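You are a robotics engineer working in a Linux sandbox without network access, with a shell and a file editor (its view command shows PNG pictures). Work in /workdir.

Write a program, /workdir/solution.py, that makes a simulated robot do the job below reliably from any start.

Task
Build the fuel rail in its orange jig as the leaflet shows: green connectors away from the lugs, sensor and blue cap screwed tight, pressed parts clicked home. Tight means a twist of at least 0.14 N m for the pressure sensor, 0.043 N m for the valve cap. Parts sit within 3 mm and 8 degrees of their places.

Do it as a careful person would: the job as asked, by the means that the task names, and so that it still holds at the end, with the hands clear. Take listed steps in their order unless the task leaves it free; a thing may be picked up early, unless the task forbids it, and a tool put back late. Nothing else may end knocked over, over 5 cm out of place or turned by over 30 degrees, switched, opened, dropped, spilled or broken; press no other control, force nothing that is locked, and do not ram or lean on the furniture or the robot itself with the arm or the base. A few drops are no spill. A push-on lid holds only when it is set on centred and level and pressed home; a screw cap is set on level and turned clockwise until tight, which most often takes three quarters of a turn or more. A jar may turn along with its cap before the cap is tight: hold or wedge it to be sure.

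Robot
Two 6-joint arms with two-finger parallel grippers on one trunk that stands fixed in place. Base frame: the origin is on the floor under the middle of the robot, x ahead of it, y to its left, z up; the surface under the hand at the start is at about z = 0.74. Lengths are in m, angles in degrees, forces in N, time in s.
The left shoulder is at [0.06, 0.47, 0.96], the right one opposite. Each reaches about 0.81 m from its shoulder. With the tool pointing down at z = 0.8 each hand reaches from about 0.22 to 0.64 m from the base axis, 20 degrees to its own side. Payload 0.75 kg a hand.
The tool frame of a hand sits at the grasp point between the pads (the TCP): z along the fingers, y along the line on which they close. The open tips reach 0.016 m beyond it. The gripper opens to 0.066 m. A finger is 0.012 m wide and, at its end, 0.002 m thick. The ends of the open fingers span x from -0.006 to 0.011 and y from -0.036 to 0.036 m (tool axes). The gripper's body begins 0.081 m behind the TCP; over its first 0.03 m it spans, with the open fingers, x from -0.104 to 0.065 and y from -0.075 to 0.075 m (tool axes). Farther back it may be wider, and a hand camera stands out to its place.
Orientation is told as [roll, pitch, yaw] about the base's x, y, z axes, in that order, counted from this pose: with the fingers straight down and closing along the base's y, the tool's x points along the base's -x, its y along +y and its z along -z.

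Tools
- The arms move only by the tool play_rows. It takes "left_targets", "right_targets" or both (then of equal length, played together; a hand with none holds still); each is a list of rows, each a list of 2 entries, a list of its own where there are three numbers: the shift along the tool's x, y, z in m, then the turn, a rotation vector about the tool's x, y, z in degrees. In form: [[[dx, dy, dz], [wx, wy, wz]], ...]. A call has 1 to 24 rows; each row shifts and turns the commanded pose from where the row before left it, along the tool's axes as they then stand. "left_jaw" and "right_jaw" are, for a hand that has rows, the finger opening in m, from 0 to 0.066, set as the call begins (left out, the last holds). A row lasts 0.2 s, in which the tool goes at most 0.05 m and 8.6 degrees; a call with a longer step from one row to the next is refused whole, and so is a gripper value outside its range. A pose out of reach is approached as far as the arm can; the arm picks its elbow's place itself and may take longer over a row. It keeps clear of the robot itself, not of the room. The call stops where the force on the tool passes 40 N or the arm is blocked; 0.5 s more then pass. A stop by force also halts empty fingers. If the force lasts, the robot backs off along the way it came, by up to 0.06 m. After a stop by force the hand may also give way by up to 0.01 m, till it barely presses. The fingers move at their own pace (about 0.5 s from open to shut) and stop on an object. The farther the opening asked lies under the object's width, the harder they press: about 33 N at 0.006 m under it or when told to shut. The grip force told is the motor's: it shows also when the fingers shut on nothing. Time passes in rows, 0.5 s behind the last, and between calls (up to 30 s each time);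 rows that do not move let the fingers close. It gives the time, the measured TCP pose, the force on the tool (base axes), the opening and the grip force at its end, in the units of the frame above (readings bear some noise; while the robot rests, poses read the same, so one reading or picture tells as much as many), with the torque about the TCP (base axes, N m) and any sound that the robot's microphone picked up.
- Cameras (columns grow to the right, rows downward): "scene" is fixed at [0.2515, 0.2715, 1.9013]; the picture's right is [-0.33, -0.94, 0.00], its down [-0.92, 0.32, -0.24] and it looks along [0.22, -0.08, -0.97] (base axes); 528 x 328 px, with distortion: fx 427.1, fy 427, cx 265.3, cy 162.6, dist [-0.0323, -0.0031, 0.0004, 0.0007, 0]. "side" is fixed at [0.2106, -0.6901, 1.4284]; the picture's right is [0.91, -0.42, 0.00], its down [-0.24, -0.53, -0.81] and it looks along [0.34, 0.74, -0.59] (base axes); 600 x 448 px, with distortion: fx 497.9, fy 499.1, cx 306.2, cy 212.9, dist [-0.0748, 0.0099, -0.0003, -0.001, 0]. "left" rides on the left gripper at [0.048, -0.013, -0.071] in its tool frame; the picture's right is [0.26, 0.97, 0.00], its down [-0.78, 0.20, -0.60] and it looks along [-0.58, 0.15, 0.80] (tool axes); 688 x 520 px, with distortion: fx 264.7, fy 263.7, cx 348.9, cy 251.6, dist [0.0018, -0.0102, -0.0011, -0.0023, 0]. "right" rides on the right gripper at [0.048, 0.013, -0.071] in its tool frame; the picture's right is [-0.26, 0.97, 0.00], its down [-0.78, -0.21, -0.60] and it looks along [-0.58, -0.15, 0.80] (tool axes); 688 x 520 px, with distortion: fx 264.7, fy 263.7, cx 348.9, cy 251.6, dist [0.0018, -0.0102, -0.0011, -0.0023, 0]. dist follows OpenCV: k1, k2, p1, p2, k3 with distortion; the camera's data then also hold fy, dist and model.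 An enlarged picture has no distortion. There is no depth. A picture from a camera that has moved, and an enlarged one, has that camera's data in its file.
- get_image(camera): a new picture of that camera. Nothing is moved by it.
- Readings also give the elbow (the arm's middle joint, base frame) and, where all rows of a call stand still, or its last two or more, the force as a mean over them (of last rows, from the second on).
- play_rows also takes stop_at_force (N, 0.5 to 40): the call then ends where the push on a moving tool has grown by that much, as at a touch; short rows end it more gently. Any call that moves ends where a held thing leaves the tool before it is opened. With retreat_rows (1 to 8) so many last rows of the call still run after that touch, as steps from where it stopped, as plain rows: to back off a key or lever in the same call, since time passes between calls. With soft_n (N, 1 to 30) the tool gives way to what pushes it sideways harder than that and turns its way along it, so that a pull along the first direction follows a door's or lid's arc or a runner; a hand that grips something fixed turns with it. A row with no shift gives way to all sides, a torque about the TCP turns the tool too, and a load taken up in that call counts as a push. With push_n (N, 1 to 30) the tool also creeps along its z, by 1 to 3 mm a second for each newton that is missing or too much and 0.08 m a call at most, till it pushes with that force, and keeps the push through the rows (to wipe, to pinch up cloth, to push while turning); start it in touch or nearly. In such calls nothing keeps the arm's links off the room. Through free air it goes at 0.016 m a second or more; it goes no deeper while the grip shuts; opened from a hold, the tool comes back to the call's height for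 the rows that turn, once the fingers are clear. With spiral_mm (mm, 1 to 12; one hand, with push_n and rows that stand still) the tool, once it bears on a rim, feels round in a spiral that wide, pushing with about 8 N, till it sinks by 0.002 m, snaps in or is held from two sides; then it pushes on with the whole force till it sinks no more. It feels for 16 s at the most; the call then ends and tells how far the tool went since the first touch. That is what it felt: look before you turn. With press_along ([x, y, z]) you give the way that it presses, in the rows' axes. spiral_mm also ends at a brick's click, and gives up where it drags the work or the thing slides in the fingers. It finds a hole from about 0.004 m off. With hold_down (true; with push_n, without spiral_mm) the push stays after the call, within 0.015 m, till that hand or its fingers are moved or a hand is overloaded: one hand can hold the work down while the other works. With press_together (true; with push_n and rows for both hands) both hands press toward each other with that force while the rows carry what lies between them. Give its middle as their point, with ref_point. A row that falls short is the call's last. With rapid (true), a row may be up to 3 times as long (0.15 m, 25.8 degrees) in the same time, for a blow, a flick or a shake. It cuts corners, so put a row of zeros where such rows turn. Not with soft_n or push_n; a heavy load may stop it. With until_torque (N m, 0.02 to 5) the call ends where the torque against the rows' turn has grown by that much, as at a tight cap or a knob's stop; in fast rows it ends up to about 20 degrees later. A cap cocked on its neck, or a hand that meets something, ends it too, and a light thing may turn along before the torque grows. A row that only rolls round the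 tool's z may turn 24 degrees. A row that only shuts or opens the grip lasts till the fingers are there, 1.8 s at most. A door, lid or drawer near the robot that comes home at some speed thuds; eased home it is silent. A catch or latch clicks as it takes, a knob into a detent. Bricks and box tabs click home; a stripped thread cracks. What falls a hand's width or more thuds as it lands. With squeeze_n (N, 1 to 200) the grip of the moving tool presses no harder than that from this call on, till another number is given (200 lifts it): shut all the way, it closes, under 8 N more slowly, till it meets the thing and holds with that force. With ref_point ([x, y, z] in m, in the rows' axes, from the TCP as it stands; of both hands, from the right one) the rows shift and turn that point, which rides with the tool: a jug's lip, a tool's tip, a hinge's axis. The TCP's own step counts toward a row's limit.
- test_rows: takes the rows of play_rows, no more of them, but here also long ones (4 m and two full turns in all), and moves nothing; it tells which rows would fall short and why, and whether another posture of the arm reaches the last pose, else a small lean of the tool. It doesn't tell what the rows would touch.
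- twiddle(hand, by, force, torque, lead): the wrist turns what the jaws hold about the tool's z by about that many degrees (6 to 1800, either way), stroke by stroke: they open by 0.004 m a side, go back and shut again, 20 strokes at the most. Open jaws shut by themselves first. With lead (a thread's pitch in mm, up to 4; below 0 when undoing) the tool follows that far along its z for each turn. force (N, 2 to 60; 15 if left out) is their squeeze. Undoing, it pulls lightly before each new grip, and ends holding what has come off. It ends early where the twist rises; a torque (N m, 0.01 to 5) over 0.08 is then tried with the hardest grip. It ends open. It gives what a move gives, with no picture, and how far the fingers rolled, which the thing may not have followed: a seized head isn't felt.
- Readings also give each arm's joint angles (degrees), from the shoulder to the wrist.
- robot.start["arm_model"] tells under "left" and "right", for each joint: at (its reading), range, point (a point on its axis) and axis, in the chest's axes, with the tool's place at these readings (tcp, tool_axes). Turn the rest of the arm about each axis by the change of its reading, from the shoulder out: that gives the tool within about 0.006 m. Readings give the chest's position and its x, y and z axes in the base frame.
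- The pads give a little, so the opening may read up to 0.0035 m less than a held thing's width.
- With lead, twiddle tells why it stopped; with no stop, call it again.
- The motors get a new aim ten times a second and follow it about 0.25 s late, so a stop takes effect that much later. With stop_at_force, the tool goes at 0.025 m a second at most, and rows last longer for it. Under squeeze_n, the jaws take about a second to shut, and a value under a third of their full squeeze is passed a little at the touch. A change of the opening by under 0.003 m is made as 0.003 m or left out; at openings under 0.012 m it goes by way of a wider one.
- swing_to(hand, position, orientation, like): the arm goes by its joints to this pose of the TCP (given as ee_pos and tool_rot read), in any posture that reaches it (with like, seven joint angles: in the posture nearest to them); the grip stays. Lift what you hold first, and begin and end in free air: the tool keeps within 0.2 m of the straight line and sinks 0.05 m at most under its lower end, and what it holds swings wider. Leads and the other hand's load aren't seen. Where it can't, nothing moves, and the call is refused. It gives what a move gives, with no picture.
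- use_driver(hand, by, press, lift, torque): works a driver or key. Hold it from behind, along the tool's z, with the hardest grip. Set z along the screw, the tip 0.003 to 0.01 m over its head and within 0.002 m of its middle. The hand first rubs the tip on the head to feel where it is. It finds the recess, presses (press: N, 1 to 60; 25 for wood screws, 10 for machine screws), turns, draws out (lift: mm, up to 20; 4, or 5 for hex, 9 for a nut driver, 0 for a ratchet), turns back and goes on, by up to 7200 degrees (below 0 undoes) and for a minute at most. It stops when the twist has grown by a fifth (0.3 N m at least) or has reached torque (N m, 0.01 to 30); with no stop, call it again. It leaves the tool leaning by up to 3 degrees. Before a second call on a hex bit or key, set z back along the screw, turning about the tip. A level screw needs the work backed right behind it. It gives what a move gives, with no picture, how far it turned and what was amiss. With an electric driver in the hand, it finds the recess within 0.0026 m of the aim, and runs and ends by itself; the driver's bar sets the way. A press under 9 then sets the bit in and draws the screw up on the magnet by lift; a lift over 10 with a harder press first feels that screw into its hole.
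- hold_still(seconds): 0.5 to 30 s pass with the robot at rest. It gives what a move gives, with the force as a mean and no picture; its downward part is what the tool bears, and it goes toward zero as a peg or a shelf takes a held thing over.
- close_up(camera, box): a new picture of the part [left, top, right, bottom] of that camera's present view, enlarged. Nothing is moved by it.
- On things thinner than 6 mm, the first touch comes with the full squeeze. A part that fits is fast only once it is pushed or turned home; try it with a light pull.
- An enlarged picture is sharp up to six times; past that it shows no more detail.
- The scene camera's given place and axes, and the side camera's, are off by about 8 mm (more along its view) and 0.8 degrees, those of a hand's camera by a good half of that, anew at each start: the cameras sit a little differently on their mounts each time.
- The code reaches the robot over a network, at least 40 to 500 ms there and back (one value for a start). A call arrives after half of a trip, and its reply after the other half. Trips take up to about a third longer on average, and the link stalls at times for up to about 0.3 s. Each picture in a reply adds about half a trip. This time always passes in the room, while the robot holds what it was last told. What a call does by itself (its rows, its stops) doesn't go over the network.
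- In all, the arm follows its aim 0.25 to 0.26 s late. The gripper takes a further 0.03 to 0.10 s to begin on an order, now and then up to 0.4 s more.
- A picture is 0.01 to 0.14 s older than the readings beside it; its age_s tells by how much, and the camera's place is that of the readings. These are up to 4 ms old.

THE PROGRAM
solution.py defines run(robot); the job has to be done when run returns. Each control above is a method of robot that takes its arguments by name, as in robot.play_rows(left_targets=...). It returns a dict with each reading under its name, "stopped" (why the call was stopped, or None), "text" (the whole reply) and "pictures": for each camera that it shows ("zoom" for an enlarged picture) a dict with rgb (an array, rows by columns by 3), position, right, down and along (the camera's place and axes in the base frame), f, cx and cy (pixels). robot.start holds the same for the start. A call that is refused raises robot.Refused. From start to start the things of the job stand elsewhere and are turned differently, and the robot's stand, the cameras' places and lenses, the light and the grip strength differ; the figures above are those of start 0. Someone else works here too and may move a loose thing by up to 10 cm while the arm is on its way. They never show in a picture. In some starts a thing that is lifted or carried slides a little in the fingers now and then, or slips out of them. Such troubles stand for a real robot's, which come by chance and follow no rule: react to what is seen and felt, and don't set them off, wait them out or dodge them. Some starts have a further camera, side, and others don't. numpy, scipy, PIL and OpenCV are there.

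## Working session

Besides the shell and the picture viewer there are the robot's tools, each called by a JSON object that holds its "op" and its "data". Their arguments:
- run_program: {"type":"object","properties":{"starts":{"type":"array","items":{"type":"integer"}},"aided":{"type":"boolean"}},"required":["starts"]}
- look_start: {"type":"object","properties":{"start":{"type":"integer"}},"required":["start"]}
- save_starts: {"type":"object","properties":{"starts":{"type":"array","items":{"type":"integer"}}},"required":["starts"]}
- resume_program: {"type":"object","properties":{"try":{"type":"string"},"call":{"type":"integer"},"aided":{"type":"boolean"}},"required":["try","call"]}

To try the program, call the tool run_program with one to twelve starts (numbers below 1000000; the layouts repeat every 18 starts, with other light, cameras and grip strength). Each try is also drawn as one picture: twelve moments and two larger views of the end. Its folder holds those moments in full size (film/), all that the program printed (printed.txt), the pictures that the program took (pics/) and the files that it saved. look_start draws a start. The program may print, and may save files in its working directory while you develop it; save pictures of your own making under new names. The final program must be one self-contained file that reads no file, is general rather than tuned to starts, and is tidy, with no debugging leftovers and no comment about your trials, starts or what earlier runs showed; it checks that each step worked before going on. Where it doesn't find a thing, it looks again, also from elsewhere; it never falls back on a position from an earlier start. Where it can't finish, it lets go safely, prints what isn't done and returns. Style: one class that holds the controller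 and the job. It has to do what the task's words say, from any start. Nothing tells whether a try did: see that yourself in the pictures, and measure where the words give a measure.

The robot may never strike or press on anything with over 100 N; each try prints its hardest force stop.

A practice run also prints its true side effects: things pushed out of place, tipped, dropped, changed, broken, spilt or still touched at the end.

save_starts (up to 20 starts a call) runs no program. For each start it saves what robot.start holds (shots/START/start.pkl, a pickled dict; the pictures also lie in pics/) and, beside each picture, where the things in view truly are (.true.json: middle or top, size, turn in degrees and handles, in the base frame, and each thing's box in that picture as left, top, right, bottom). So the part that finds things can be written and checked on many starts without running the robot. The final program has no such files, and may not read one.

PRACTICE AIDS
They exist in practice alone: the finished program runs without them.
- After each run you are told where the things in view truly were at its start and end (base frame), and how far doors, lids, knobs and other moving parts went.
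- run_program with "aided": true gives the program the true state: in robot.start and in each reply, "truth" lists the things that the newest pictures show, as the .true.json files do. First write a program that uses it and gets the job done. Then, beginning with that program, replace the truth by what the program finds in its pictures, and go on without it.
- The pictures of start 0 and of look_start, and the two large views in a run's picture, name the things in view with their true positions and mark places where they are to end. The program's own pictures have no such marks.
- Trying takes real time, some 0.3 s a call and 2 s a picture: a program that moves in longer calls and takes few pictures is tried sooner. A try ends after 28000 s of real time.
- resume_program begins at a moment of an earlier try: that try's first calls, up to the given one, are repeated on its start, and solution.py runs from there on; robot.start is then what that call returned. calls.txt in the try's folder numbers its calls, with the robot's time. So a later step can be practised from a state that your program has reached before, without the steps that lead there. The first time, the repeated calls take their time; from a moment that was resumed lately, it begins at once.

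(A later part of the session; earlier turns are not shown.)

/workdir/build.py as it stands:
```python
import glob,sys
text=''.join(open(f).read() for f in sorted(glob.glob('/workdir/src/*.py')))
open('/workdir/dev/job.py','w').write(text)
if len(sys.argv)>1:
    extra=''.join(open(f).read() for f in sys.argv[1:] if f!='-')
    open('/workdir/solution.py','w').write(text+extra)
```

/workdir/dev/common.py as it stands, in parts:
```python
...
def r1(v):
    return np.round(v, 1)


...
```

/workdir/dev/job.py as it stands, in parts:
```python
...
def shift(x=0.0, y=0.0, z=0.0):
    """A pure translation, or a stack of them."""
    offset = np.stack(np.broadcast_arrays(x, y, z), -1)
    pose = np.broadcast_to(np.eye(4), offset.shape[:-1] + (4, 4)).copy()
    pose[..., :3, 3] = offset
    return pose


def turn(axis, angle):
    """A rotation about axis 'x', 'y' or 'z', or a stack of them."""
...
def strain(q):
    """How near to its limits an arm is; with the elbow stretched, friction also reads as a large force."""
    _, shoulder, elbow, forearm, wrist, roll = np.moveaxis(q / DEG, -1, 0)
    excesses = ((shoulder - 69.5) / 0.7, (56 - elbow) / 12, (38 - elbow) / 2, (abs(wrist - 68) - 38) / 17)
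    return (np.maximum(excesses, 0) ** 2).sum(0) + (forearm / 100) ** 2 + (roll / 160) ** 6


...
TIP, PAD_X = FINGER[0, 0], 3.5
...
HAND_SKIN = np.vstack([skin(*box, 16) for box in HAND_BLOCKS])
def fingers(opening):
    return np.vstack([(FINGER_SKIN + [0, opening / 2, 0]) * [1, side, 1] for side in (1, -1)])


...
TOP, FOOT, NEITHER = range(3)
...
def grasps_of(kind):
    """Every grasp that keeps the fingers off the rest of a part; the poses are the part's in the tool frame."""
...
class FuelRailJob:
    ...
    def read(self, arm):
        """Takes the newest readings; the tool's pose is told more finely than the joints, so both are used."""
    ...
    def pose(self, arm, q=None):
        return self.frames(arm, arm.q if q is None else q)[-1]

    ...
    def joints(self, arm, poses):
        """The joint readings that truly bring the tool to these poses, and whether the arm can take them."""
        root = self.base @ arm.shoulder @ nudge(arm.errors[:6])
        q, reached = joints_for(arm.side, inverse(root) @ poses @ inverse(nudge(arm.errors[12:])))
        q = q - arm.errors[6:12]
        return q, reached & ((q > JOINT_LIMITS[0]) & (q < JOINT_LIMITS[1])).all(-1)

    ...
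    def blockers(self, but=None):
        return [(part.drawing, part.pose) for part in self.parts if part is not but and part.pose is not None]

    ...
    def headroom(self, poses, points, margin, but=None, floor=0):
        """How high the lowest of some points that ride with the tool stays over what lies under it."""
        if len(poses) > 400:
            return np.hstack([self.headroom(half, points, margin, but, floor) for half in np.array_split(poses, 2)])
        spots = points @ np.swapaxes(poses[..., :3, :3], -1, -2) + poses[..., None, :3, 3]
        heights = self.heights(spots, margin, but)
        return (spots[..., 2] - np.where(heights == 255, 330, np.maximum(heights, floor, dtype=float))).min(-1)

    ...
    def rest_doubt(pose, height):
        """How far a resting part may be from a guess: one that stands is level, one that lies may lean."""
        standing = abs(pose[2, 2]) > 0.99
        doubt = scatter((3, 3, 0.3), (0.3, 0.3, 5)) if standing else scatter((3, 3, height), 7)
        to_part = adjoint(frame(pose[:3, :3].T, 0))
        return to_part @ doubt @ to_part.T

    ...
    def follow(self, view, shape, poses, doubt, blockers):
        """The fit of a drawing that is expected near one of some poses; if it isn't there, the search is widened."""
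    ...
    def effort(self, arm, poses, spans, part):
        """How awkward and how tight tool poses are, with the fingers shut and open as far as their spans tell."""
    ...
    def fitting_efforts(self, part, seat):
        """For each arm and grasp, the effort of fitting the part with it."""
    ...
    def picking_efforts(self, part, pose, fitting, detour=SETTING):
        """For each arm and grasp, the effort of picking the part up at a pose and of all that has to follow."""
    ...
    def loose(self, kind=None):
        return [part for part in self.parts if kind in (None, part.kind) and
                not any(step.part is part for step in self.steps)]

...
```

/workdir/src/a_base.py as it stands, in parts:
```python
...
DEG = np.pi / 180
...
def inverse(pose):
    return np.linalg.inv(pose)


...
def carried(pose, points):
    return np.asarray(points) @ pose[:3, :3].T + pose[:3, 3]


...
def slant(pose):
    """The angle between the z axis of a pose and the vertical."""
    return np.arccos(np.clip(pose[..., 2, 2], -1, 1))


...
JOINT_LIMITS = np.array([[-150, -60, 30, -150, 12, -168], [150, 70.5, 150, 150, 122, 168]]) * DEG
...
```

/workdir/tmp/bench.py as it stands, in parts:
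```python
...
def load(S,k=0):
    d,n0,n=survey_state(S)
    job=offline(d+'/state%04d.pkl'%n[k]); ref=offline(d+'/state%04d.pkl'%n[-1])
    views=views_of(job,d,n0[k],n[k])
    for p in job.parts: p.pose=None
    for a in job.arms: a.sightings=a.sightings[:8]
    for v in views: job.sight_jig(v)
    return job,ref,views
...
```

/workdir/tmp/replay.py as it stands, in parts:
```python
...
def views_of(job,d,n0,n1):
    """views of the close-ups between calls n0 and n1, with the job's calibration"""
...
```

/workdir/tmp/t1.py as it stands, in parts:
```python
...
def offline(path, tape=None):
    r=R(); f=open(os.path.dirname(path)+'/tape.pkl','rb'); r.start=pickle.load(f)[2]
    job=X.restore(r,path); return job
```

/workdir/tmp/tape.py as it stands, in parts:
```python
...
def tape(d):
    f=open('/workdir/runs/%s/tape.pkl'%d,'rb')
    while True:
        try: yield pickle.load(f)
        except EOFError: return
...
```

```bash
cd /workdir; cat tmp/replay.py; cat tmp/t1.py; sed -n 243,349p src/b_shapes.py
```

```text
exec(open('/workdir/tmp/t1.py').read())
class Replay:
    Refused=KeyError
    def __init__(self,d):
        self.f=open(d+'/tape.pkl','rb'); self.start=pickle.load(self.f)[2]; self.n=0; self.clock=0
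    def __getattr__(self,name):
        def go(**k):
            nm,kk,r=pickle.load(self.f); assert nm==name,(nm,name,self.n)
            self.n+=1; self.clock=r.get('clock',0)
            r['pictures']={c:{**p,'rgb':cv2.imdecode(p['rgb'],1)} for c,p in r['pictures'].items()}
            return r
        return go
def views_of(job,d,n0,n1):
    """views of the close-ups between calls n0 and n1, with the job's calibration"""
    f=open(d+'/tape.pkl','rb'); pickle.load(f); out=[]
    for n in range(1,n1+1):
        nm,k,r=pickle.load(f)
        if nm!='close_up':
            job.reading=r
            if n>n0-3:
                for a in job.arms: job.read(a)
        elif n>n0:
            shot=r['pictures']['zoom']; shot['rgb']=cv2.imdecode(shot['rgb'],1)
            v=job.view_of(job.arms[k['camera']=='right'],shot); v.n=n; out.append(v)
    return out
import sys; sys.path.insert(0,'/workdir/dev')
import os; os.chdir('/tmp')
src=open('/workdir/dev/job.py').read()+open('/workdir/dev/harness.py').read()+open('/workdir/dev/common.py').read()
exec(src)
class R: 
    n=0; clock=0; Refused=Exception
def offline(path, tape=None):
    r=R(); f=open(os.path.dirname(path)+'/tape.pkl','rb'); r.start=pickle.load(f)[2]
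    job=X.restore(r,path); return job
# Sections of a finger in the tool frame: z, x from, x to, inner face beyond half the opening, thickness.
FINGER = np.array([(15.8, -1.5, 8.5, 0.1, 1.6), (-24.6, -15.7, 16.4, 3.9, 15.6), (-45, -27, 28, 5, 23),
                   (-66, -31, 31, 5, 23)])
TIP, PAD_X = FINGER[0, 0], 3.5
HAND_BLOCKS = [(-42, 42, -75, 75, -125, -72), (-104, -30, -26, 26, -135, -81), (30, 66, -28, 28, -95, -62),
               (-36, 36, -36, 36, -235, -120)]


def finger_corners(side, opening, sections=FINGER):
    return np.array([(x, side * (opening / 2 + inner + depth), z) for z, x0, x1, inner, thickness in sections
                     for x in (x0, x1) for depth in (0, thickness)])


def fingertip_drawing(opening):
    """The front part of both fingers, with the window in their inner faces."""
    pieces = []
    for side in (1, -1):
        pieces.append(solid(finger_corners(side, opening, FINGER[:2]), BLACK, 1.0))
        apex = np.array([3.0, side * (opening / 2 + 2.1), -5.7])
        window = []
        for x in (6.8, -6.1):
            way = np.array([x, side * (opening / 2 + 3.85), -24.6]) - apex
            window += [np.r_[apex + t * way, unit(way), 0, -side, 0, 0, -side, 0, -1, 0, 0, 1, 0, 0, BLACK, BLACK]
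                       for t in np.linspace(0.05, 0.95, 18)]
        pieces.append(Record(creases=window, bands=[], cones=[], planes=[], hulls=[]))
    return drawing(*pieces)


def skin(x0, x1, y0, y1, z0, z1, step):
    """Points on the faces of a box."""
    grid = np.stack(np.meshgrid(*[np.linspace(a, b, int(np.ceil((b - a) / step)) + 1)
                                  for a, b in ((x0, x1), (y0, y1), (z0, z1))]), -1).reshape(-1, 3)
    return grid[((grid == (x0, y0, z0)) | (grid == (x1, y1, z1))).any(1)]


def finger_skin():
    """Points on the finger at +y of a shut hand."""
    layers = []
    for z in np.r_[np.arange(TIP, -10, -2.5), np.arange(-12, -67, -6)]:
        x0, x1, inner, thickness = [np.interp(-z, -FINGER[:, 0], column) for column in FINGER.T[1:]]
        layers.append(skin(x0, x1, inner, inner + thickness, z, z, 4 if z > -10 else 8))
    return np.vstack(layers)


FINGER_SKIN = finger_skin()
HAND_SKIN = np.vstack([skin(*box, 16) for box in HAND_BLOCKS])


def fingers(opening):
    return np.vstack([(FINGER_SKIN + [0, opening / 2, 0]) * [1, side, 1] for side in (1, -1)])


def hand_hulls(opening):
    return [block(*box) for box in HAND_BLOCKS] + [finger_corners(side, opening, FINGER[k:k + 2])
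                                                   for side in (1, -1) for k in range(len(FINGER) - 1)]


# Where a part may be gripped: the height on its axis, its width there, the end that is held, and the drawback.
# A hold that is neither by the top nor by the foot only serves to move the part to a better place.
TOP, FOOT, NEITHER = range(3)
HOLDS = {
    'rail': ((26, 22, TOP, 0),),
    'injector': ((50.5, 15.6, TOP, 0), (12.5, 16.7, FOOT, 0), (61, 9.4, TOP, 3)),
    'sensor': ((35, 16.6, TOP, 0), (15, 27.7, FOOT, 0), (2, 11.1, FOOT, 0.5)),
    'ring': ((6.3, 21, TOP, 0),),
    'nozzle cap': ((10, 14.8, TOP, 0), (16, 14.8, TOP, 1), (2, 14.8, FOOT, 1)),
    'inlet cap': ((10, 14.9, TOP, 0), (16, 14.9, TOP, 1), (2, 14.9, FOOT, 1)),
    'valve cap': ((9, 14.3, TOP, 0), (14.5, 14.3, TOP, 1), (1.5, 14.3, FOOT, 1)),
    'bush': ((16.5, 17.8, TOP, 0), (20.3, 17.8, TOP, 1), (-0.3, 9.8, FOOT, 0), (5.5, 9.8, FOOT, 0)),
    'damper': ((21, 32, TOP, 0), (3, 11, FOOT, 0)),
}
# How deep in the hand the held spot lies, how much wider than the part the fingers come down, and the drawback.
BITES = ((11.3, 9, 0), (13.8, 5.5, 1))


def ways_to_hold(kind):
    """Each hold with a bite and the part's lean in the hand; short parts can also be taken from end to end."""
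    odd_leans = (-135, -125, -55, -45, -35, 35, 45, 55, 125, 135)
    leans = np.arange(-50, 51, 5) if kind == 'rail' else np.r_[-170:181:10, odd_leans]
    for hold, bite, lean in product(HOLDS[kind], BITES, leans * DEG):
        yield hold, bite, lean, turn('y', lean) @ turn('x', np.pi)
    length = DRAWINGS[kind].corners[:, 2].max()
    for bite, lean in product(BITES * (kind not in ('rail', 'injector', 'ring')), (90 * DEG, -90 * DEG)):
        yield (length / 2, length, NEITHER, 1), bite, lean, turn('x', lean)


@cache
def grasps_of(kind):
    """Every grasp that keeps the fingers off the rest of a part; the poses are the part's in the tool frame."""
    near = [hull for hull in DRAWINGS[kind].hulls if abs(hull[:, 0]).min() < 40 or np.ptp(hull[:, 0]) > 80]
    rows = []
    for (height, width, end, drawback), (depth, gap, shallow), lean, attitude in ways_to_hold(kind):
        points = np.vstack([fingers(width + 2), fingers(width + gap)])
        points = points[points[:, 2] > -30]
        poses = shift(PAD_X, 0, depth) @ attitude @ SPINS @ shift(z=-height)
        tried = poses if kind in ('rail', 'injector') else poses[:1]
        free = distance_from(near, (points - tried[:, None, :3, 3]) @ tried[:, :3, :3]).min(1) > 0.2
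        rows += [(pose, (width, width + gap), width, width + gap, depth, end, lean, drawback + shallow)
                 for pose in poses[np.broadcast_to(free, len(poses))]]
    names = ('poses', 'spans', 'widths', 'openings', 'depths', 'ends', 'leans', 'drawbacks')
    return Record(**dict(zip(names, map(np.array, zip(*rows)))))


def levelled(kind, pose):
    """A round part looks the same however it is spun: this spins one that lies so that its y axis is level."""
    lying = kind not in ('rail', 'injector', 'sensor') and abs(pose[2, 2]) < 0.9
    return pose @ turn('z', lying * np.arctan2(pose[2, 1], pose[2, 0]))
```

```bash
cd /workdir; grep -h "take injector" runs/*_start70/log.txt runs/*_start88/log.txt runs/*_start124/log.txt runs/062_start160/log.txt | sed 's/ t=[0-9]* cpu=[0-9]*//' | awk '{$1="";print}' | uniq | head -24; grep -h "  cant" runs/058_start{72,77,81,99}/log.txt runs/059_start117/log.txt runs/060_start144/log.txt runs/061_start{149,153}/log.txt runs/062_start{162,167,171}/log.txt | cut -c1-90; python3 build.py >/dev/null; cat > tmp/o160.py <<'E'
exec(open('/workdir/tmp/t1.py').read())
job=offline('/workdir/runs/062_start160/state0708.pkl')
step=[s for s in job.steps if not s.done][0]
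part=job.loose('injector')[0]
print(r1(part.pose[:3,3]), r1(part.pose[:3,:3]), r1(carried(inverse(job.base),part.pose[:3,3])))
for p in job.loose():
    if p.kind=='ring' and p.pose[0,3]<-390: p.pose=None
g=grasps_of('injector'); fit=job.fitting_efforts(part,step.seat)
c=job.picking_efforts(part,part.pose,fit); poses=part.pose@inverse(g.poses)
arm=job.arms[0]; e=job.effort(arm,poses,g.spans,part)
for k in np.argsort(c[0])[:14]:
    P=poses[k]
    print(k,'cost %.1f eff %.1f'%(c[0,k],e[k]),'w',g.widths[k],'open',g.openings[k],'end',g.ends[k],'lean',round(g.leans[k]/DEG),'tool lean',round(180-slant(P)/DEG),'y tilt',round(np.arcsin(P[2,1])/DEG),'room %.1f %.1f hand %.1f'%(job.headroom(P,fingers(g.openings[k]),1,part),job.headroom(P,fingers(g.widths[k]),1,part),job.headroom(P,HAND_SKIN,6,part)),r1(job.joints(arm,P)[0]/DEG))
print(JOINT_LIMITS/DEG)
E
python3 tmp/o160.py; grep -n -A8 "def strain" src/a_base.py
```

```text
 take injector [13.4 78.2 16.5] tilt 90
 take injector [-336.1 122.4 8.5] tilt 90
 take injector [-18.2 -88.7 8.1] tilt 89
 take injector [-202.9 -180. 8.6] tilt 90
 take injector [ 6.6 81. 13.2] tilt 89
 take injector [-150.8 -192.7 8.6] tilt 90
 take injector [-347.7 233.6 8.9] tilt 91
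 take injector [13.2 78.2 16.7] tilt 90
 take injector [-227.8 -151.1 8.6] tilt 90
 take injector [-335.8 122.6 8.6] tilt 90
 take injector [-18. -88.1 8.7] tilt 90
 take injector [-203.6 -195.7 8.6] tilt 90
 take injector [-347.4 234.1 8.6] tilt 90
 take injector [13.2 78.1 16.9] tilt 90
 take injector [-166.6 -176.9 8.6] tilt 90
 take injector [-335.8 122.8 7.8] tilt 90
 take injector [-18.1 -88.5 8.1] tilt 90
 take injector [-196.7 -169.7 8.6] tilt 90
 take injector [-325.7 118.6 5.5] tilt 89
 take injector [-347.2 232.2 7.6] tilt 89
 take injector [13.1 78. 16.2] tilt 89
 take injector [-157.1 -136.5 8.6] tilt 90
 take injector [-335.5 123.5 8.1] tilt 91
 take injector [-336.7 122.9 8.6] tilt 90
#437 t=909 cpu=109   cant [-0.3  0.   0.9] 20.0
#438 t=1014 cpu=120   cant [-0.3  0.   0.9] 20.0
#472 t=1114 cpu=112   cant [-0.4  0.   0.9] 26.0
#490 t=1096 cpu=130   cant [-0.4  0.   0.9] 26.0
#455 t=946 cpu=129   cant [-0.3  0.   0.9] 20.0
#424 t=872 cpu=127   cant [-0.4  0.   0.9] 26.0
#450 t=1050 cpu=152   cant [-0.4  0.   0.9] 26.0
#471 t=989 cpu=136   cant [-0.4  0.   0.9] 26.0
#434 t=949 cpu=155   cant [-0.4  0.   0.9] 26.0
#451 t=960 cpu=176   cant [-0.4  0.   0.9] 26.0
#435 t=943 cpu=172   cant [-0.3  0.   0.9] 20.0
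[-347.8  233.6    9. ] [[ 0.  -0.2  1. ]
 [ 0.1 -1.  -0.2]
 [ 1.   0.1 -0. ]] [709.6 184.  749. ]
2473 cost 16.1 eff 12.5 w 16.7 open 22.2 end 1 lean -100 tool lean 42 y tilt -41 room -1.7 0.1 hand 17.4 [29.2 68.8 43.3 -3.9 28.8 98.5]
2649 cost 16.2 eff 12.5 w 16.7 open 22.2 end 1 lean 100 tool lean 42 y tilt 41 room -1.7 0.1 hand 18.2 [ 30.1  69.1  42.5  -6.2  28.3 -78.8]
2673 cost 17.6 eff 14.0 w 16.7 open 22.2 end 1 lean 110 tool lean 45 y tilt 41 room -2.3 -0.5 hand 10.6 [  26.5   69.2   43.5   22.7   28.7 -107.5]
2449 cost 17.8 eff 14.2 w 16.7 open 22.2 end 1 lean -110 tool lean 45 y tilt -41 room -2.3 -0.5 hand 8.8 [25.6 69.7 43.  23.4 30.2 71.3]
3576 cost inf eff inf w 9.4 open 14.9 end 0 lean 55 tool lean 112 y tilt 64 room -79.9 -77.4 hand -143.4 [  47.9   92.6   32.4 -125.2   90.2   55.4]
3577 cost inf eff inf w 9.4 open 14.9 end 0 lean 55 tool lean 100 y tilt 79 room -62.8 -60.1 hand -112.7 [  48.6   89.9   32.4 -116.3   80.3   42.9]
3578 cost inf eff inf w 9.4 open 14.9 end 0 lean 55 tool lean 87 y tilt 86 room -44.0 -41.2 hand -82.3 [  48.8   86.4   32.4 -104.8   72.4   27.8]
3579 cost inf eff inf w 9.4 open 14.9 end 0 lean 55 tool lean 75 y tilt 71 room -28.4 -25.8 hand -59.0 [ 48.5  82.6  32.4 -90.9  68.   10.3]
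3580 cost inf eff inf w 9.4 open 14.9 end 0 lean 55 tool lean 63 y tilt 56 room -16.3 -14.0 hand -38.3 [ 47.6  79.   32.4 -76.   67.8  -8.2]
3581 cost inf eff inf w 9.4 open 14.9 end 0 lean 55 tool lean 53 y tilt 41 room -4.1 -0.5 hand -19.2 [ 46.4  75.9  32.4 -62.3  71.7 -25.4]
3582 cost inf eff inf w 9.4 open 14.9 end 0 lean 55 tool lean 43 y tilt 26 room 0.1 1.3 hand 5.1 [ 44.9  73.6  32.4 -51.1  78.8 -40. ]
3583 cost inf eff inf w 9.4 open 14.9 end 0 lean 55 tool lean 37 y tilt 11 room 2.0 2.5 hand 17.1 [ 43.4  72.2  32.4 -42.6  87.7 -52.1]
3568 cost inf eff inf w 9.4 open 14.9 end 0 lean 55 tool lean 117 y tilt -56 room -66.4 -64.1 hand -464.1 [ 38.1  87.2  32.4 -90.3 166.9 174.1]
3569 cost inf eff inf w 9.4 open 14.9 end 0 lean 55 tool lean 128 y tilt -41 room -76.3 -74.5 hand -466.1 [  38.8   89.6   32.4 -119.8  162.7  137.6]
[[-150.   -60.    30.  -150.    12.  -168. ]
 [ 150.    70.5  150.   150.   122.   168. ]]
173:def strain(q):
174-    """How near to its limits an arm is; with the elbow stretched, friction also reads as a large force."""
175-    _, shoulder, elbow, forearm, wrist, roll = np.moveaxis(q / DEG, -1, 0)
176-    excesses = ((shoulder - 69.5) / 0.7, (56 - elbow) / 12, (38 - elbow) / 2, (abs(wrist - 68) - 38) / 17)
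177-    return (np.maximum(excesses, 0) ** 2).sum(0) + (forearm / 100) ** 2 + (roll / 160) ** 6
```

```bash
cd /workdir; for d in runs/*_start70 runs/*_start88 runs/*_start124 runs/*_start16 runs/*_start34 runs/*_start52; do echo "== $d"; grep -A6 -E "take injector \[-34[5-9]" $d/log.txt 2>/dev/null| sed 's/ t=[0-9]* cpu=[0-9]*//' | grep -E "take|close_on|limit|SHOVE" | cut -c1-130 | head -6; done; grep -n -A14 "def close_on" dev/common.py; grep -h "close_on" runs/06[012]_*/log.txt runs/05[89]_*/log.txt | grep -c FAILED;  grep -h "close_on" runs/06[012]_*/log.txt runs/05[89]_*/log.txt | wc -l; grep "close_on" runs/06[012]_*/log.txt runs/05[89]_*/log.txt | grep FAILED | sed 's/ t=[0-9]* cpu=[0-9]*//; s/.log.txt//; s/runs.//' | cut -c1-120
```

```text
== runs/055_start70
#658 take injector [-347.7  233.6    8.9] tilt 91
#666   close_on left w 16.7 end 1 lean -90 open 15.7 [0.3 1. ] q [ 33.  67.  46. -33.  29. 128.]
#674   close_on right w 15.6 end 0 lean 0 open 14.1 [-1.3 -0.6] q [ 47.  30.  94.  55.  38. -51.]
== runs/058_start88
#625 take injector [-347.4  234.1    8.6] tilt 90
#631   close_on left w 16.7 end 1 lean -90 open 15.1 [-0.8  0.7] q [ 33.  67.  45. -31.  30. 126.]
#639   close_on right w 15.6 end 0 lean 0 open 14.0 [-1.   0.8] q [ 46.  32.  89.  45.  40. -81.]
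== runs/059_start124
#731 take injector [-347.2  232.2    7.6] tilt 89
#737   close_on left w 16.7 end 1 lean -90 open 15.3 [0.3 0.9] q [ 33.  67.  47. -33.  28. 128.]
#745   close_on right w 15.6 end 0 lean 0 open 14.1 [ 0.1 -0.4] q [ 66.  23.  96. -36.  40.  42.]
== runs/038_start16
== runs/039_start16
== runs/040_start16
== runs/041_start16
== runs/042_start16
== runs/043_start16
== runs/044_start16
== runs/052_start34
== runs/053_start34
== runs/055_start52
60:    def close_on(self, arm, part, grasp, pose):
61-        r = super().close_on(arm, part, grasp, pose)
62-        g = grasps_of(part.kind)
63-        self.say('  close_on', arm.name, 'w %.1f end %d lean %.0f' % (g.widths[grasp], g.ends[grasp], g.leans[grasp] / DEG), 'open %.1f' % arm.opening, 'FAILED' if r is None else r1((r - g.poses[grasp])[[0, 2], 3]), 'q', (arm.q / DEG).round())
64-        return r
65-
66-    def put_down(self, arm, fitting):
67-        part = arm.held
68-        r = super().put_down(arm, fitting)
69-        self.say('put down', r, None if part.pose is None else r1(part.pose[:3, 3]))
70-        return r
71-
72-    def lower(self, arm):
73-        self.say('LOWER', arm.held.kind)
74-        super().lower(arm)
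28
2082
060_start137:#170   close_on right w 32.0 end 0 lean 10 open 40.8 FAILED q [21. 56. 46. -6. 70. 41.]
060_start139:#601   close_on left w 16.7 end 1 lean 90 open 22.4 FAILED q [ 43.  14. 126.   1.  41. -15.]
060_start139:#610   close_on left w 16.7 end 1 lean -100 open 22.4 FAILED q [ 29.  14. 131.  30.  39. 128.]
061_start146:#814   close_on left w 21.0 end 0 lean -20 open 25.5 FAILED q [  26.   55.   54.  -21.   61. -114.]
061_start148:#414   close_on left w 9.8 end 1 lean 90 open 19.0 FAILED q [57. 52. 57.  1. 78. -8.]
061_start149:#706   close_on left w 9.4 end 0 lean -70 open 15.0 FAILED q [  0.  51.  62.  14.  46. -74.]
061_start149:#716   close_on left w 9.4 end 0 lean 70 open 15.0 FAILED q [ -0.  50.  64.  16.  44. 104.]
061_start153:#559   close_on right w 9.8 end 1 lean -90 open 15.6 FAILED q [33. 61. 40.  0. 82. 39.]
062_start158:#436   close_on left w 9.8 end 1 lean 90 open 19.1 FAILED q [57. 50. 61.  4. 69. 21.]
062_start159:#593   close_on right w 16.7 end 1 lean -90 open 22.4 FAILED q [64. 57. 47.  0. 75. -0.]
062_start160:#459   close_on left w 9.8 end 1 lean 90 open 18.5 FAILED q [30. 33. 95. -6. 55.  9.]
062_start160:#503   close_on right w 9.8 end 1 lean -80 open 18.9 FAILED q [ 2. 55. 53. -2. 63. 33.]
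062_start160:#601   close_on left w 16.7 end 1 lean 110 open 22.4 FAILED q [ 35.  49.  68. -13.  41.  55.]
062_start160:#717   close_on left w 21.0 end 0 lean 35 open 26.7 FAILED q [ 24.  53.  65.   3.  29. -13.]
062_start160:#742   close_on left w 16.7 end 1 lean -90 open 23.0 FAILED q [ 34.  58.  60. -38.  26. 133.]
062_start160:#751   close_on left w 16.7 end 1 lean 90 open 22.8 FAILED q [ 33.  59.  59. -29.  22. -59.]
062_start161:#468   close_on left w 9.8 end 1 lean 90 open 19.0 FAILED q [64. 44. 74. -2. 63. 30.]
062_start161:#791   close_on left w 21.0 end 0 lean 40 open 25.2 FAILED q [ 43.  59.  53. -32.  35.  45.]
058_start74:#400   close_on right w 16.6 end 0 lean 110 open 25.3 FAILED q [ 24.  49.  62.  13.  74. -28.]
058_start75:#187   close_on right w 14.9 end 0 lean 0 open 24.0 FAILED q [-2. 50. 60.  1. 72. -1.]
058_start76:#284   close_on right w 11.1 end 1 lean -100 open 20.1 FAILED q [ 16.  51.  59.  10.  90. -67.]
058_start99:#535   close_on right w 9.8 end 1 lean 90 open 18.9 FAILED q [ 67.  53.  57.   0.  73. 105.]
058_start99:#917   close_on right w 21.0 end 0 lean 20 open 26.4 FAILED q [ 53.  31. 102. -21.  33.  45.]
058_start99:#925   close_on right w 21.0 end 0 lean 20 open 26.4 FAILED q [ 43.  32. 100.  21.  35. -57.]
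058_start99:#933   close_on right w 21.0 end 0 lean 20 open 26.4 FAILED q [ 57.  35.  94. -26.  47.  80.]
058_start99:#942   close_on right w 21.0 end 0 lean 20 open 26.4 FAILED q [ 40.  37.  91.  25.  50. -91.]
059_start118:#218   close_on right w 32.0 end 0 lean 0 open 40.8 FAILED q [39. 35. 87. -0. 59. -5.]
059_start119:#388   close_on right w 9.8 end 1 lean -90 open 19.0 FAILED q [30. 52. 57.  0. 72. 35.]
```

```bash
cd /workdir; cat > tmp/o160b.py <<'E'
exec(open('/workdir/tmp/replay.py').read())
d='/workdir/runs/062_start160'
job=offline(d+'/state0708.pkl')
part=job.loose('injector')[0]; arm=job.arms[0]; g=grasps_of('injector')
for p in job.loose():
    if p.kind=='ring' and p.pose[0,3]<-390: p.pose=None
def reading(n):
    f=open(d+'/tape.pkl','rb'); pickle.load(f)
    for i in range(n): nm,k,r=pickle.load(f)
    job.reading=r
    for a in job.arms: job.read(a)
for n,ms in ((735,(737,739,740)),(745,(747,749))):
    v=views_of(job,d,n-1,n)[0]
    fit=job.follow(v,part.drawing,[part.pose],job.rest_doubt(part.pose,0.8),job.fixed+job.blockers(part)); part.pose=fit.pose
    print('fit',fit.merit,r1(fit.pose[:3,3]), r1(carried(fit.pose,(0,0,12.5))))
    for m in ms:
        reading(m); P=job.pose(arm); ih=inverse(P)@part.pose
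        print(m,'hold point in tool',r1(carried(ih,(0,0,12.5))),'open',r1(arm.opening),'room',r1(job.headroom(P,fingers(22.2),0,part)),r1(arm.q/DEG))
E
python3 tmp/o160b.py
```

```text
fit 0.7745060921171689 [-347.3  234.2    9.3] [-335.2  231.     9.3]
737 hold point in tool [ 3.6  7.  17.2] open 22.8 room 6.2 [ 32.6  69.2  41.8 -29.3  31.3 123.3]
739 hold point in tool [ 2.7  5.5 18.5] open 22.8 room 6.1 [ 32.8  68.5  43.3 -30.6  30.4 124.8]
740 hold point in tool [ 2.6  5.7 18.6] open 23.0 room 6.3 [ 32.8  68.5  43.3 -30.7  30.4 125. ]
fit 0.759401146502021 [-344.8  239.4    9.6] [-333.1  235.1    9.6]
747 hold point in tool [ 2.9 -6.2 17. ] open 20.2 room 5.8 [ 32.1  69.9  40.6 -22.9  28.4 -66.5]
749 hold point in tool [ 3.2 -4.4 16.5] open 22.8 room 4.1 [ 32.1  69.7  41.6 -23.3  27.4 -65.6]
```

```bash
cd /workdir; python3 - <<'E'
import pickle,glob,numpy as np
f=open('runs/062_start160/tape.pkl','rb'); s=pickle.load(f)[2]
print([j['range'] for j in s['arm_model']['left']['joints']] if 'joints' in s['arm_model']['left'] else s['arm_model']['left'])
for n in range(1,752):
    nm,k,r=pickle.load(f)
    if n in (737,739,747,749): print(n,r['left_joint angles'],r['text'][:400].replace('\n',' | '))
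E
grep -hE "close_on|push " runs/05[5-9]_*/log.txt runs/06*/log.txt | grep -E "q \[ *-?[0-9]+\. +(69|7[0-9])\." | sed 's/ t=[0-9]* cpu=[0-9]*//' | cut -c1-130 | head -20; sed -n 110,177p src/a_base.py
```

```text
{'at': [57.62, 44.44, 0.0, 40.11, 0.0, 96.5, 57.48], 'range': [[-175.0, 175.0], [-104.0, 70.0], [0.0, 0.0], [2.0, 178.0], [-175.0, 175.0], [-105.0, 126.0], [-175.0, 175.0]], 'point': [[0.06, 0.47, -0.048], [0.06, 0.47, 0.0], [0.06, 0.47, 0.0], [0.1952, 0.2567, 0.1725], [0.3019, 0.0885, 0.1915], [0.3552, 0.0045, 0.201], [0.3541, 0.0061, 0.0962]], 'axis': [[0.0, 0.0, -1.0], [0.8446, 0.5355, 0.0], [0.0, 0.0, 0.0], [0.8446, 0.5355, 0.0], [-0.5331, 0.8407, -0.0949], [0.8445, 0.5355, 0.0001], [0.0098, -0.0155, 0.9998]], 'slides': [False, False, False, False, False, False, False], 'tcp': [0.3533, 0.0076, 0.0013], 'tool_axes': [[-1.0, 0.0016, 0.009], [0.0017, 0.9999, 0.0155], [-0.009, 0.0155, -0.9998]]}
737 [32.6, 69.2, 0.0, 41.8, -29.3, 31.3, 123.3] clock: 1475.5 | left_ee_pos: [0.6842, 0.1311, 0.7575] | left_tool_rot: [-42.9, -5.8, 73.0] | left_wrist_force: [-13.4, 9.7, 3.6] | left_torque: [-0.17, -0.27, -0.17] | left_grip_width: 0.0228 | left_finger_force: 0.0 | left_joint angles: [32.6, 69.2, 0.0, 41.8, -29.3, 31.3, 123.3] | left_elbow: [0.3142, 0.307, 1.0111] | right_ee_pos: [0.2585, -0.6534, 1.0112] | right_tool_rot: [1.7, -2.2, 1.6] | right_wrist_force: [0.7
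739 [32.8, 68.6, 0.0, 43.3, -30.6, 30.4, 124.8] clock: 1477.9 | left_ee_pos: [0.6821, 0.1306, 0.7575] | left_tool_rot: [-43.2, -5.9, 73.0] | left_wrist_force: [-4.6, 2.8, 2.5] | left_torque: [-0.31, -0.09, -0.17] | left_grip_width: 0.0228 | left_finger_force: 0.1 | left_joint angles: [32.8, 68.6, 0.0, 43.3, -30.6, 30.4, 124.8] | left_elbow: [0.313, 0.307, 1.0141] | right_ee_pos: [0.2585, -0.6535, 1.0112] | right_tool_rot: [1.7, -2.2, 1.6] | right_wrist_force: [-0.5,
747 [32.1, 70.0, 0.0, 40.6, -22.9, 28.4, -66.5] clock: 1492.7 | left_ee_pos: [0.6868, 0.12, 0.7578] | left_tool_rot: [43.8, 5.6, -112.6] | left_wrist_force: [-23.2, 15.9, 6.6] | left_torque: [-0.07, -0.14, -0.12] | left_grip_width: 0.0202 | left_finger_force: 0.2 | left_joint angles: [32.1, 70.0, 0.0, 40.6, -22.9, 28.4, -66.5] | left_elbow: [0.3159, 0.3089, 1.007] | right_ee_pos: [0.2585, -0.6534, 1.0112] | right_tool_rot: [1.7, -2.2, 1.6] | right_wrist_force: [0.8,
749 [32.1, 69.7, 0.0, 41.5, -23.3, 27.4, -65.6] clock: 1496.5 | left_ee_pos: [0.6858, 0.1199, 0.7561] | left_tool_rot: [44.0, 5.2, -112.4] | left_wrist_force: [-25.3, 18.2, 7.8] | left_torque: [-0.13, -0.26, -0.12] | left_grip_width: 0.0228 | left_finger_force: 0.1 | left_joint angles: [32.1, 69.7, 0.0, 41.5, -23.3, 27.4, -65.6] | left_elbow: [0.3159, 0.3089, 1.0082] | right_ee_pos: [0.2585, -0.6534, 1.0112] | right_tool_rot: [1.7, -2.2, 1.6] | right_wrist_force: [-
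#652   close_on right w 17.8 end 0 lean 70 open 15.9 [1.1 1.1] q [ 28.  69.  39.   3.  38. 115.]
#784   close_on left w 21.0 end 0 lean -40 open 19.2 [0.3 0.4] q [  4.  69.  41.  13.  33. 166.]
#772   close_on left w 21.0 end 0 lean 40 open 18.6 [-1.1  0.3] q [ 42.  70.  39. -29.  37.  41.]
#827   close_on left w 21.0 end 0 lean -40 open 20.0 [-1.1  1. ] q [ 27.  70.  39.  20.  34. 145.]
#934   close_on left w 21.0 end 0 lean -40 open 20.3 [-0.1  0.2] q [  4.  70.  40.  13.  33. 167.]
#487   close_on right w 17.8 end 0 lean -40 open 16.3 [3.9 2.1] q [ 13.  69.  44.  55.  42. -80.]
#809   close_on left w 21.0 end 0 lean -40 open 20.2 [ 1.3 -0.8] q [ 27.  70.  40.  20.  33. 145.]
#850   close_on left w 21.0 end 0 lean -40 open 19.6 [-1.2  1. ] q [  4.  70.  40.  13.  33. 166.]
#451   close_on right w 17.8 end 0 lean -40 open 16.5 [2.1 0.2] q [ 13.  69.  44.  56.  41. -80.]
UPPER_ARM, FOREARM, HAND = np.array([60.0, 0.0, 300.0]), 300.0, 199.7
CRANK = np.arctan2(UPPER_ARM[0], UPPER_ARM[2])
LEAST_BEND = 21 * DEG
JOINT_LIMITS = np.array([[-150, -60, 30, -150, 12, -168], [150, 70.5, 150, 150, 122, 168]]) * DEG
JOINT_STIFFNESS = np.array([150, 260, 380, 58, 130, 10]) * 1000.0
SHOULDER_LIFTS = 9.55


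def links(side, q):
    """The frames of the six joints and of the tool, seen from the shoulder."""
    q = np.moveaxis(q, -1, 0)
    waist = turn('z', side * q[0])
    shoulder = waist @ turn('y', q[1])
    elbow = shoulder @ shift(*UPPER_ARM) @ turn('y', q[2])
    forearm = elbow @ shift(z=FOREARM) @ turn('z', side * q[3])
    wrist = forearm @ turn('y', q[4])
    flange = wrist @ turn('z', side * q[5])
    return np.array([waist, shoulder, elbow, forearm, wrist, flange, flange @ shift(z=HAND)])


def joint_axes(side, frames):
    return frames[np.arange(6), :3, [2, 1, 1, 2, 1, 2]] * np.array([side, 1, 1, side, 1, side])[:, None]


def jacobian(side, frames, point):
    """How a point that rides with the tool moves and turns with each joint."""
    axes = joint_axes(side, frames)
    return np.vstack([np.cross(axes, point - frames[:6, :3, 3]).T, axes.T])


def weight_torques(side, q):
    """The torque, in N m, that the arm's own weight puts on each joint."""
    frames = links(side, q)
    axes, torques = joint_axes(side, frames), np.zeros(6)
    for link, mass, centre in ((1, 0.8, (42, 0, 210)), (2, 0.7, (0, 0, 150)), (5, 0.6, (-15, 0, 80))):
        levers = carried(frames[link], centre) - frames[:link + 1, :3, 3]
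        torques[:link + 1] += (axes[:link + 1] * np.cross(levers, [0, 0, -0.00981 * mass])).sum(1)
    return torques


def shoulder_load(q, weight):
    """The torque, in N m, on the shoulder from the arm's own weight and from one in the hand."""
    _, shoulder, elbow, forearm, wrist, _ = np.moveaxis(q, -1, 0)
    dip = shoulder + elbow
    hand = np.cos(wrist) * np.sin(dip) + np.sin(wrist) * np.cos(forearm) * np.cos(dip)
    return ((5.58 + 0.306 * weight) * np.sin(shoulder + CRANK) + (2.8 + 0.3 * weight) * np.sin(dip) +
            (0.47 + 0.21 * weight) * hand)


def joints_for(side, poses):
    """Joint angles for tool poses seen from the shoulder, and whether the arm is long enough."""
    wrist = poses[..., :3, 3] - HAND * poses[..., :3, 2]
    radius, upper = np.hypot(wrist[..., 0], wrist[..., 1]), np.linalg.norm(UPPER_ARM)
    cosine = (radius ** 2 + wrist[..., 2] ** 2 - upper ** 2 - FOREARM ** 2) / (2 * upper * FOREARM)
    bend = np.arccos(np.clip(cosine, -1, np.cos(LEAST_BEND)))
    rise = np.arctan2(radius, wrist[..., 2]) - np.arctan2(FOREARM * np.sin(bend), upper + FOREARM * np.cos(bend))
    waist = np.arctan2(wrist[..., 1], wrist[..., 0])
    rest = turn('y', -rise - bend) @ turn('z', -waist) @ poses
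    q = [side * waist, rise - CRANK, bend + CRANK, side * np.arctan2(rest[..., 1, 2], rest[..., 0, 2]),
         slant(rest), side * np.arctan2(rest[..., 2, 1], -rest[..., 2, 0])]
    return np.stack(q, -1), cosine <= np.cos(LEAST_BEND)


def strain(q):
    """How near to its limits an arm is; with the elbow stretched, friction also reads as a large force."""
    _, shoulder, elbow, forearm, wrist, roll = np.moveaxis(q / DEG, -1, 0)
    excesses = ((shoulder - 69.5) / 0.7, (56 - elbow) / 12, (38 - elbow) / 2, (abs(wrist - 68) - 38) / 17)
    return (np.maximum(excesses, 0) ** 2).sum(0) + (forearm / 100) ** 2 + (roll / 160) ** 6
```

```bash
cd /workdir; cat > tmp/o171.py <<'E'
exec(open('/workdir/tmp/t1.py').read())
job=offline('/workdir/runs/062_start171/state0435.pkl')
step=[s for s in job.steps if not s.done][0]
part=job.loose('bush')[0]; g=grasps_of('bush')
print(r1(step.seat[:3,3]), r1(carried(inverse(job.base),step.seat[:3,3])))
for tilt in (0,8,14,20,26):
    best=(np.inf,None)
    for towards in range(0,360,15):
        cant=shift(z=7.8) @ turn('z', towards * DEG) @ turn('y', tilt * DEG) @ shift(z=-4) if tilt else np.eye(4)
        c=job.fitting_efforts(part,step.seat@cant)
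        if c.min()<best[0]: best=(c.min(),towards,np.unravel_index(c.argmin(),c.shape))
        if not tilt: break
    print(tilt,best, None if best[1] is None else (g.leans[best[2][1]]/DEG, g.depths[best[2][1]]))
poses=step.seat@inverse(g.poses)
for arm in job.arms:
    q,ok=job.joints(arm,poses); ok&=(g.ends==TOP)&(np.pi-slant(poses)<60*DEG)
    rows=np.flatnonzero(ok)
    hand=job.headroom(poses[rows],HAND_SKIN,6,part)
    fing=np.array([job.headroom(poses[k],fingers(g.openings[k]),1,part) for k in rows])
    sc=np.minimum(fing,1)+np.minimum(hand,5)/3-strain(q[rows])/3
    print(arm.name,len(rows))
    for i in np.argsort(-sc)[:8]:
        k=rows[i]; P=poses[k]
        print('  lean',round(g.leans[k]/DEG),'depth',g.depths[k],'h',r1(carried(inverse(g.poses[k]),(PAD_X,0,g.depths[k]))[2]),'dir',r1(P[:3,2]),'fing %.1f hand %.1f strain %.1f'%(fing[i],hand[i],strain(q[k])),r1(q[k]/DEG))
E
python3 tmp/o171.py
```

```text
[93.  26.  28.8] [540.3  -0.9 768.8]
0 (inf, None) None
8 (inf, None) None
14 (inf, None) None
20 (np.float64(5.313829069199425), 180, (np.int64(0), np.int64(2640))) (np.float64(10.0), np.float64(11.3))
26 (np.float64(6.087659513235676), 195, (np.int64(0), np.int64(3720))) (np.float64(0.0), np.float64(13.8))
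left 376
  lean 30 depth 11.3 h 20.3 dir [ 0.   0.5 -0.9] fing -8.9 hand 42.0 strain 2.7 [ 52.8  64.6  37.2 -29.   59.9  59.7]
  lean 35 depth 11.3 h 20.3 dir [ 0.   0.6 -0.8] fing -10.8 hand 39.4 strain 1.1 [ 54.   62.   44.4 -36.   54.4  66.3]
  lean 30 depth 13.8 h 20.3 dir [ 0.   0.5 -0.9] fing -12.8 hand 44.2 strain 2.4 [ 52.9  64.1  37.8 -29.   59.9  59.8]
  lean 30 depth 11.3 h 16.5 dir [ 0.   0.5 -0.9] fing -12.7 hand 38.2 strain 2.6 [ 52.8  64.9  37.3 -29.1  59.5  59.9]
  lean 40 depth 11.3 h 20.3 dir [ 0.   0.6 -0.8] fing -14.6 hand 45.2 strain 0.5 [ 55.2  60.4  49.8 -43.8  50.4  73.7]
  lean 35 depth 11.3 h 16.5 dir [ 0.   0.6 -0.8] fing -14.6 hand 35.6 strain 1.1 [ 54.   62.3  44.4 -36.1  54.   66.5]
  lean 35 depth 13.8 h 20.3 dir [ 0.   0.6 -0.8] fing -16.0 hand 47.4 strain 1.0 [ 54.1  61.5  45.  -36.   54.4  66.4]
  lean 45 depth 11.3 h 20.3 dir [ 0.   0.7 -0.7] fing -16.4 hand 46.4 strain 0.3 [ 56.3  59.6  54.  -52.3  47.9  81.8]
right 334
  lean 35 depth 11.3 h 20.3 dir [ 0.   0.6 -0.8] fing -10.8 hand 39.4 strain 10.7 [ 53.   67.8  32.8 -31.5  62.3  63.7]
  lean 40 depth 11.3 h 20.3 dir [ 0.   0.6 -0.8] fing -14.6 hand 45.2 strain 1.9 [ 54.2  65.1  40.3 -39.   57.1  71. ]
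  lean 45 depth 11.3 h 20.3 dir [ 0.   0.7 -0.7] fing -16.4 hand 46.4 strain 1.0 [ 55.3  63.7  45.6 -47.2  53.7  78.8]
  lean 40 depth 13.8 h 20.3 dir [ 0.   0.6 -0.8] fing -17.4 hand 47.1 strain 1.7 [ 54.3  64.6  41.  -39.1  57.   71.3]
  lean 35 depth 11.3 h 16.5 dir [ 0.   0.6 -0.8] fing -14.6 hand 35.6 strain 10.7 [ 53.   68.1  32.8 -31.6  62.   63.9]
  lean 35 depth 13.8 h 20.3 dir [ 0.   0.6 -0.8] fing -16.0 hand 47.4 strain 8.4 [ 53.1  67.2  33.6 -31.6  62.2  64. ]
  lean 40 depth 11.3 h 16.5 dir [ 0.   0.6 -0.8] fing -18.4 hand 41.4 strain 1.9 [ 54.2  65.5  40.3 -39.2  56.8  71.3]
  lean 45 depth 13.8 h 20.3 dir [ 0.   0.7 -0.7] fing -18.9 hand 49.1 strain 0.9 [ 55.4  63.2  46.3 -47.3  53.7  79.1]
```

```bash
cd /workdir; grep -h "  cant" runs/0[456]*/log.txt | awk '{print $NF}' | sort | uniq -c; cat > tmp/su.py <<'E'
exec(open('/workdir/tmp/replay.py').read())
import glob,re
for d,n,ok in (('058_start72',472,1),('058_start77',500,1),('058_start81',582,0),('058_start99',566,0.5),('059_start117',540,1),('060_start144',469,1),('061_start149',510,1),('061_start153',525,0),('061_start153',619,1),('062_start162',471,1),('062_start167',489,1),('062_start171',490,0)):
    d='/workdir/runs/'+d
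    sts=[s for s in sorted(glob.glob(d+'/state*.pkl')) if int(s[-8:-4])<=n]
    if not sts or not os.path.exists(d+'/tape.pkl'): print(d,'gone'); continue
    job=offline(sts[-1]); step=[s for s in job.steps if not s.done][0]
    f=open(d+'/tape.pkl','rb'); pickle.load(f); out=[]
    for i in range(1,n+9):
        nm,k,r=pickle.load(f)
        if i>n and nm=='play_rows':
            job.reading=r
            for a in job.arms: job.read(a)
            arm=job.arms['right_targets' in k]; P=job.pose(arm)
            tips=carried(inverse(step.seat)@P,np.array([(PAD_X,s*33,TIP) for s in (1,-1)]))
            t=tips[np.linalg.norm(tips,axis=1).argmin()]
            if np.linalg.norm(t)<32: out.append('%d %s %s'%(i,r1(t),'STOP' if r['stopped'] else '')); Q=P
        if nm=='close_up' and i>n: break
    print(d[-12:],ok,' | '.join(out),'z',r1(Q[:3,2]),'y',r1(Q[:3,1]))
E
python3 tmp/su.py; for d in 058_start81 061_start153; do grep -m1 -A40 "STAND UP" runs/$d/log.txt | grep -m1 -E "take bush|SHOVE"; done
```

```text
     12 20.0
     50 26.0
      4 8.0
/058_start72 1 477 [-19.4   0.8  15.4]  | 478 [-8.5 -0.3 18.3]  z [ 0.3  0.4 -0.9] y [-1.   0.1 -0.3]
/058_start77 1 505 [-19.1   2.6  22.5]  | 506 [-9.3  1.2 18.7]  z [ 0.4  0.2 -0.9] y [-0.9  0.1 -0.4]
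/058_start81 0 585 [-22.3  -1.   17.7]  | 586 [-8.1  1.3 20.6]  z [ 0.4  0.3 -0.9] y [-0.9  0.2 -0.4]
/058_start99 0.5 571 [-20.5  -1.1  18.7]  | 572 [-8.8 -0.5 18. ]  z [ 0.4  0.3 -0.9] y [-0.9  0.3 -0.3]
059_start117 1 545 [-19.7   0.6  19.9]  | 546 [-8.1  0.2 16.6]  z [ 0.3  0.4 -0.9] y [-1.   0.1 -0.3]
060_start144 1 472 [-22.3  -0.2  16.1]  | 473 [-8.9  0.9 14. ]  z [ 0.4  0.4 -0.9] y [-0.9  0.  -0.4]
061_start149 1 515 [-20.8   1.5  19.5]  | 516 [-9.1  1.1 16. ]  z [ 0.4  0.2 -0.9] y [-0.9  0.  -0.4]
061_start153 0 528 [-21.5   1.   19.1]  | 529 [-8.2  0.  19.2]  z [ 0.4  0.3 -0.9] y [-0.9 -0.1 -0.4]
061_start153 1 624 [-22.3  -1.5  15. ]  | 625 [-10.6  -0.4  14.5]  z [ 0.3  0.3 -0.9] y [-0.9  0.1 -0.3]
062_start162 1 476 [-20.7   0.1  15.4]  | 477 [-9.3  1.2 16.3]  z [ 0.4  0.3 -0.9] y [-0.9 -0.1 -0.4]
062_start167 1 494 [-20.4  -0.2  19.5]  | 495 [-11.    1.5  14. ]  z [ 0.3  0.2 -0.9] y [-0.9  0.2 -0.3]
062_start171 0 493 [-21.8   0.1  18.5]  | 494 [-9.8  0.9 17.3]  z [ 0.3  0.3 -0.9] y [-1.   0.  -0.3]
#608 t=1386 cpu=141 SHOVE bush [227.8 212.3   8.5] room inf
#551 t=1143 cpu=155 take bush [253.7  37.6  10. ] tilt 93
```

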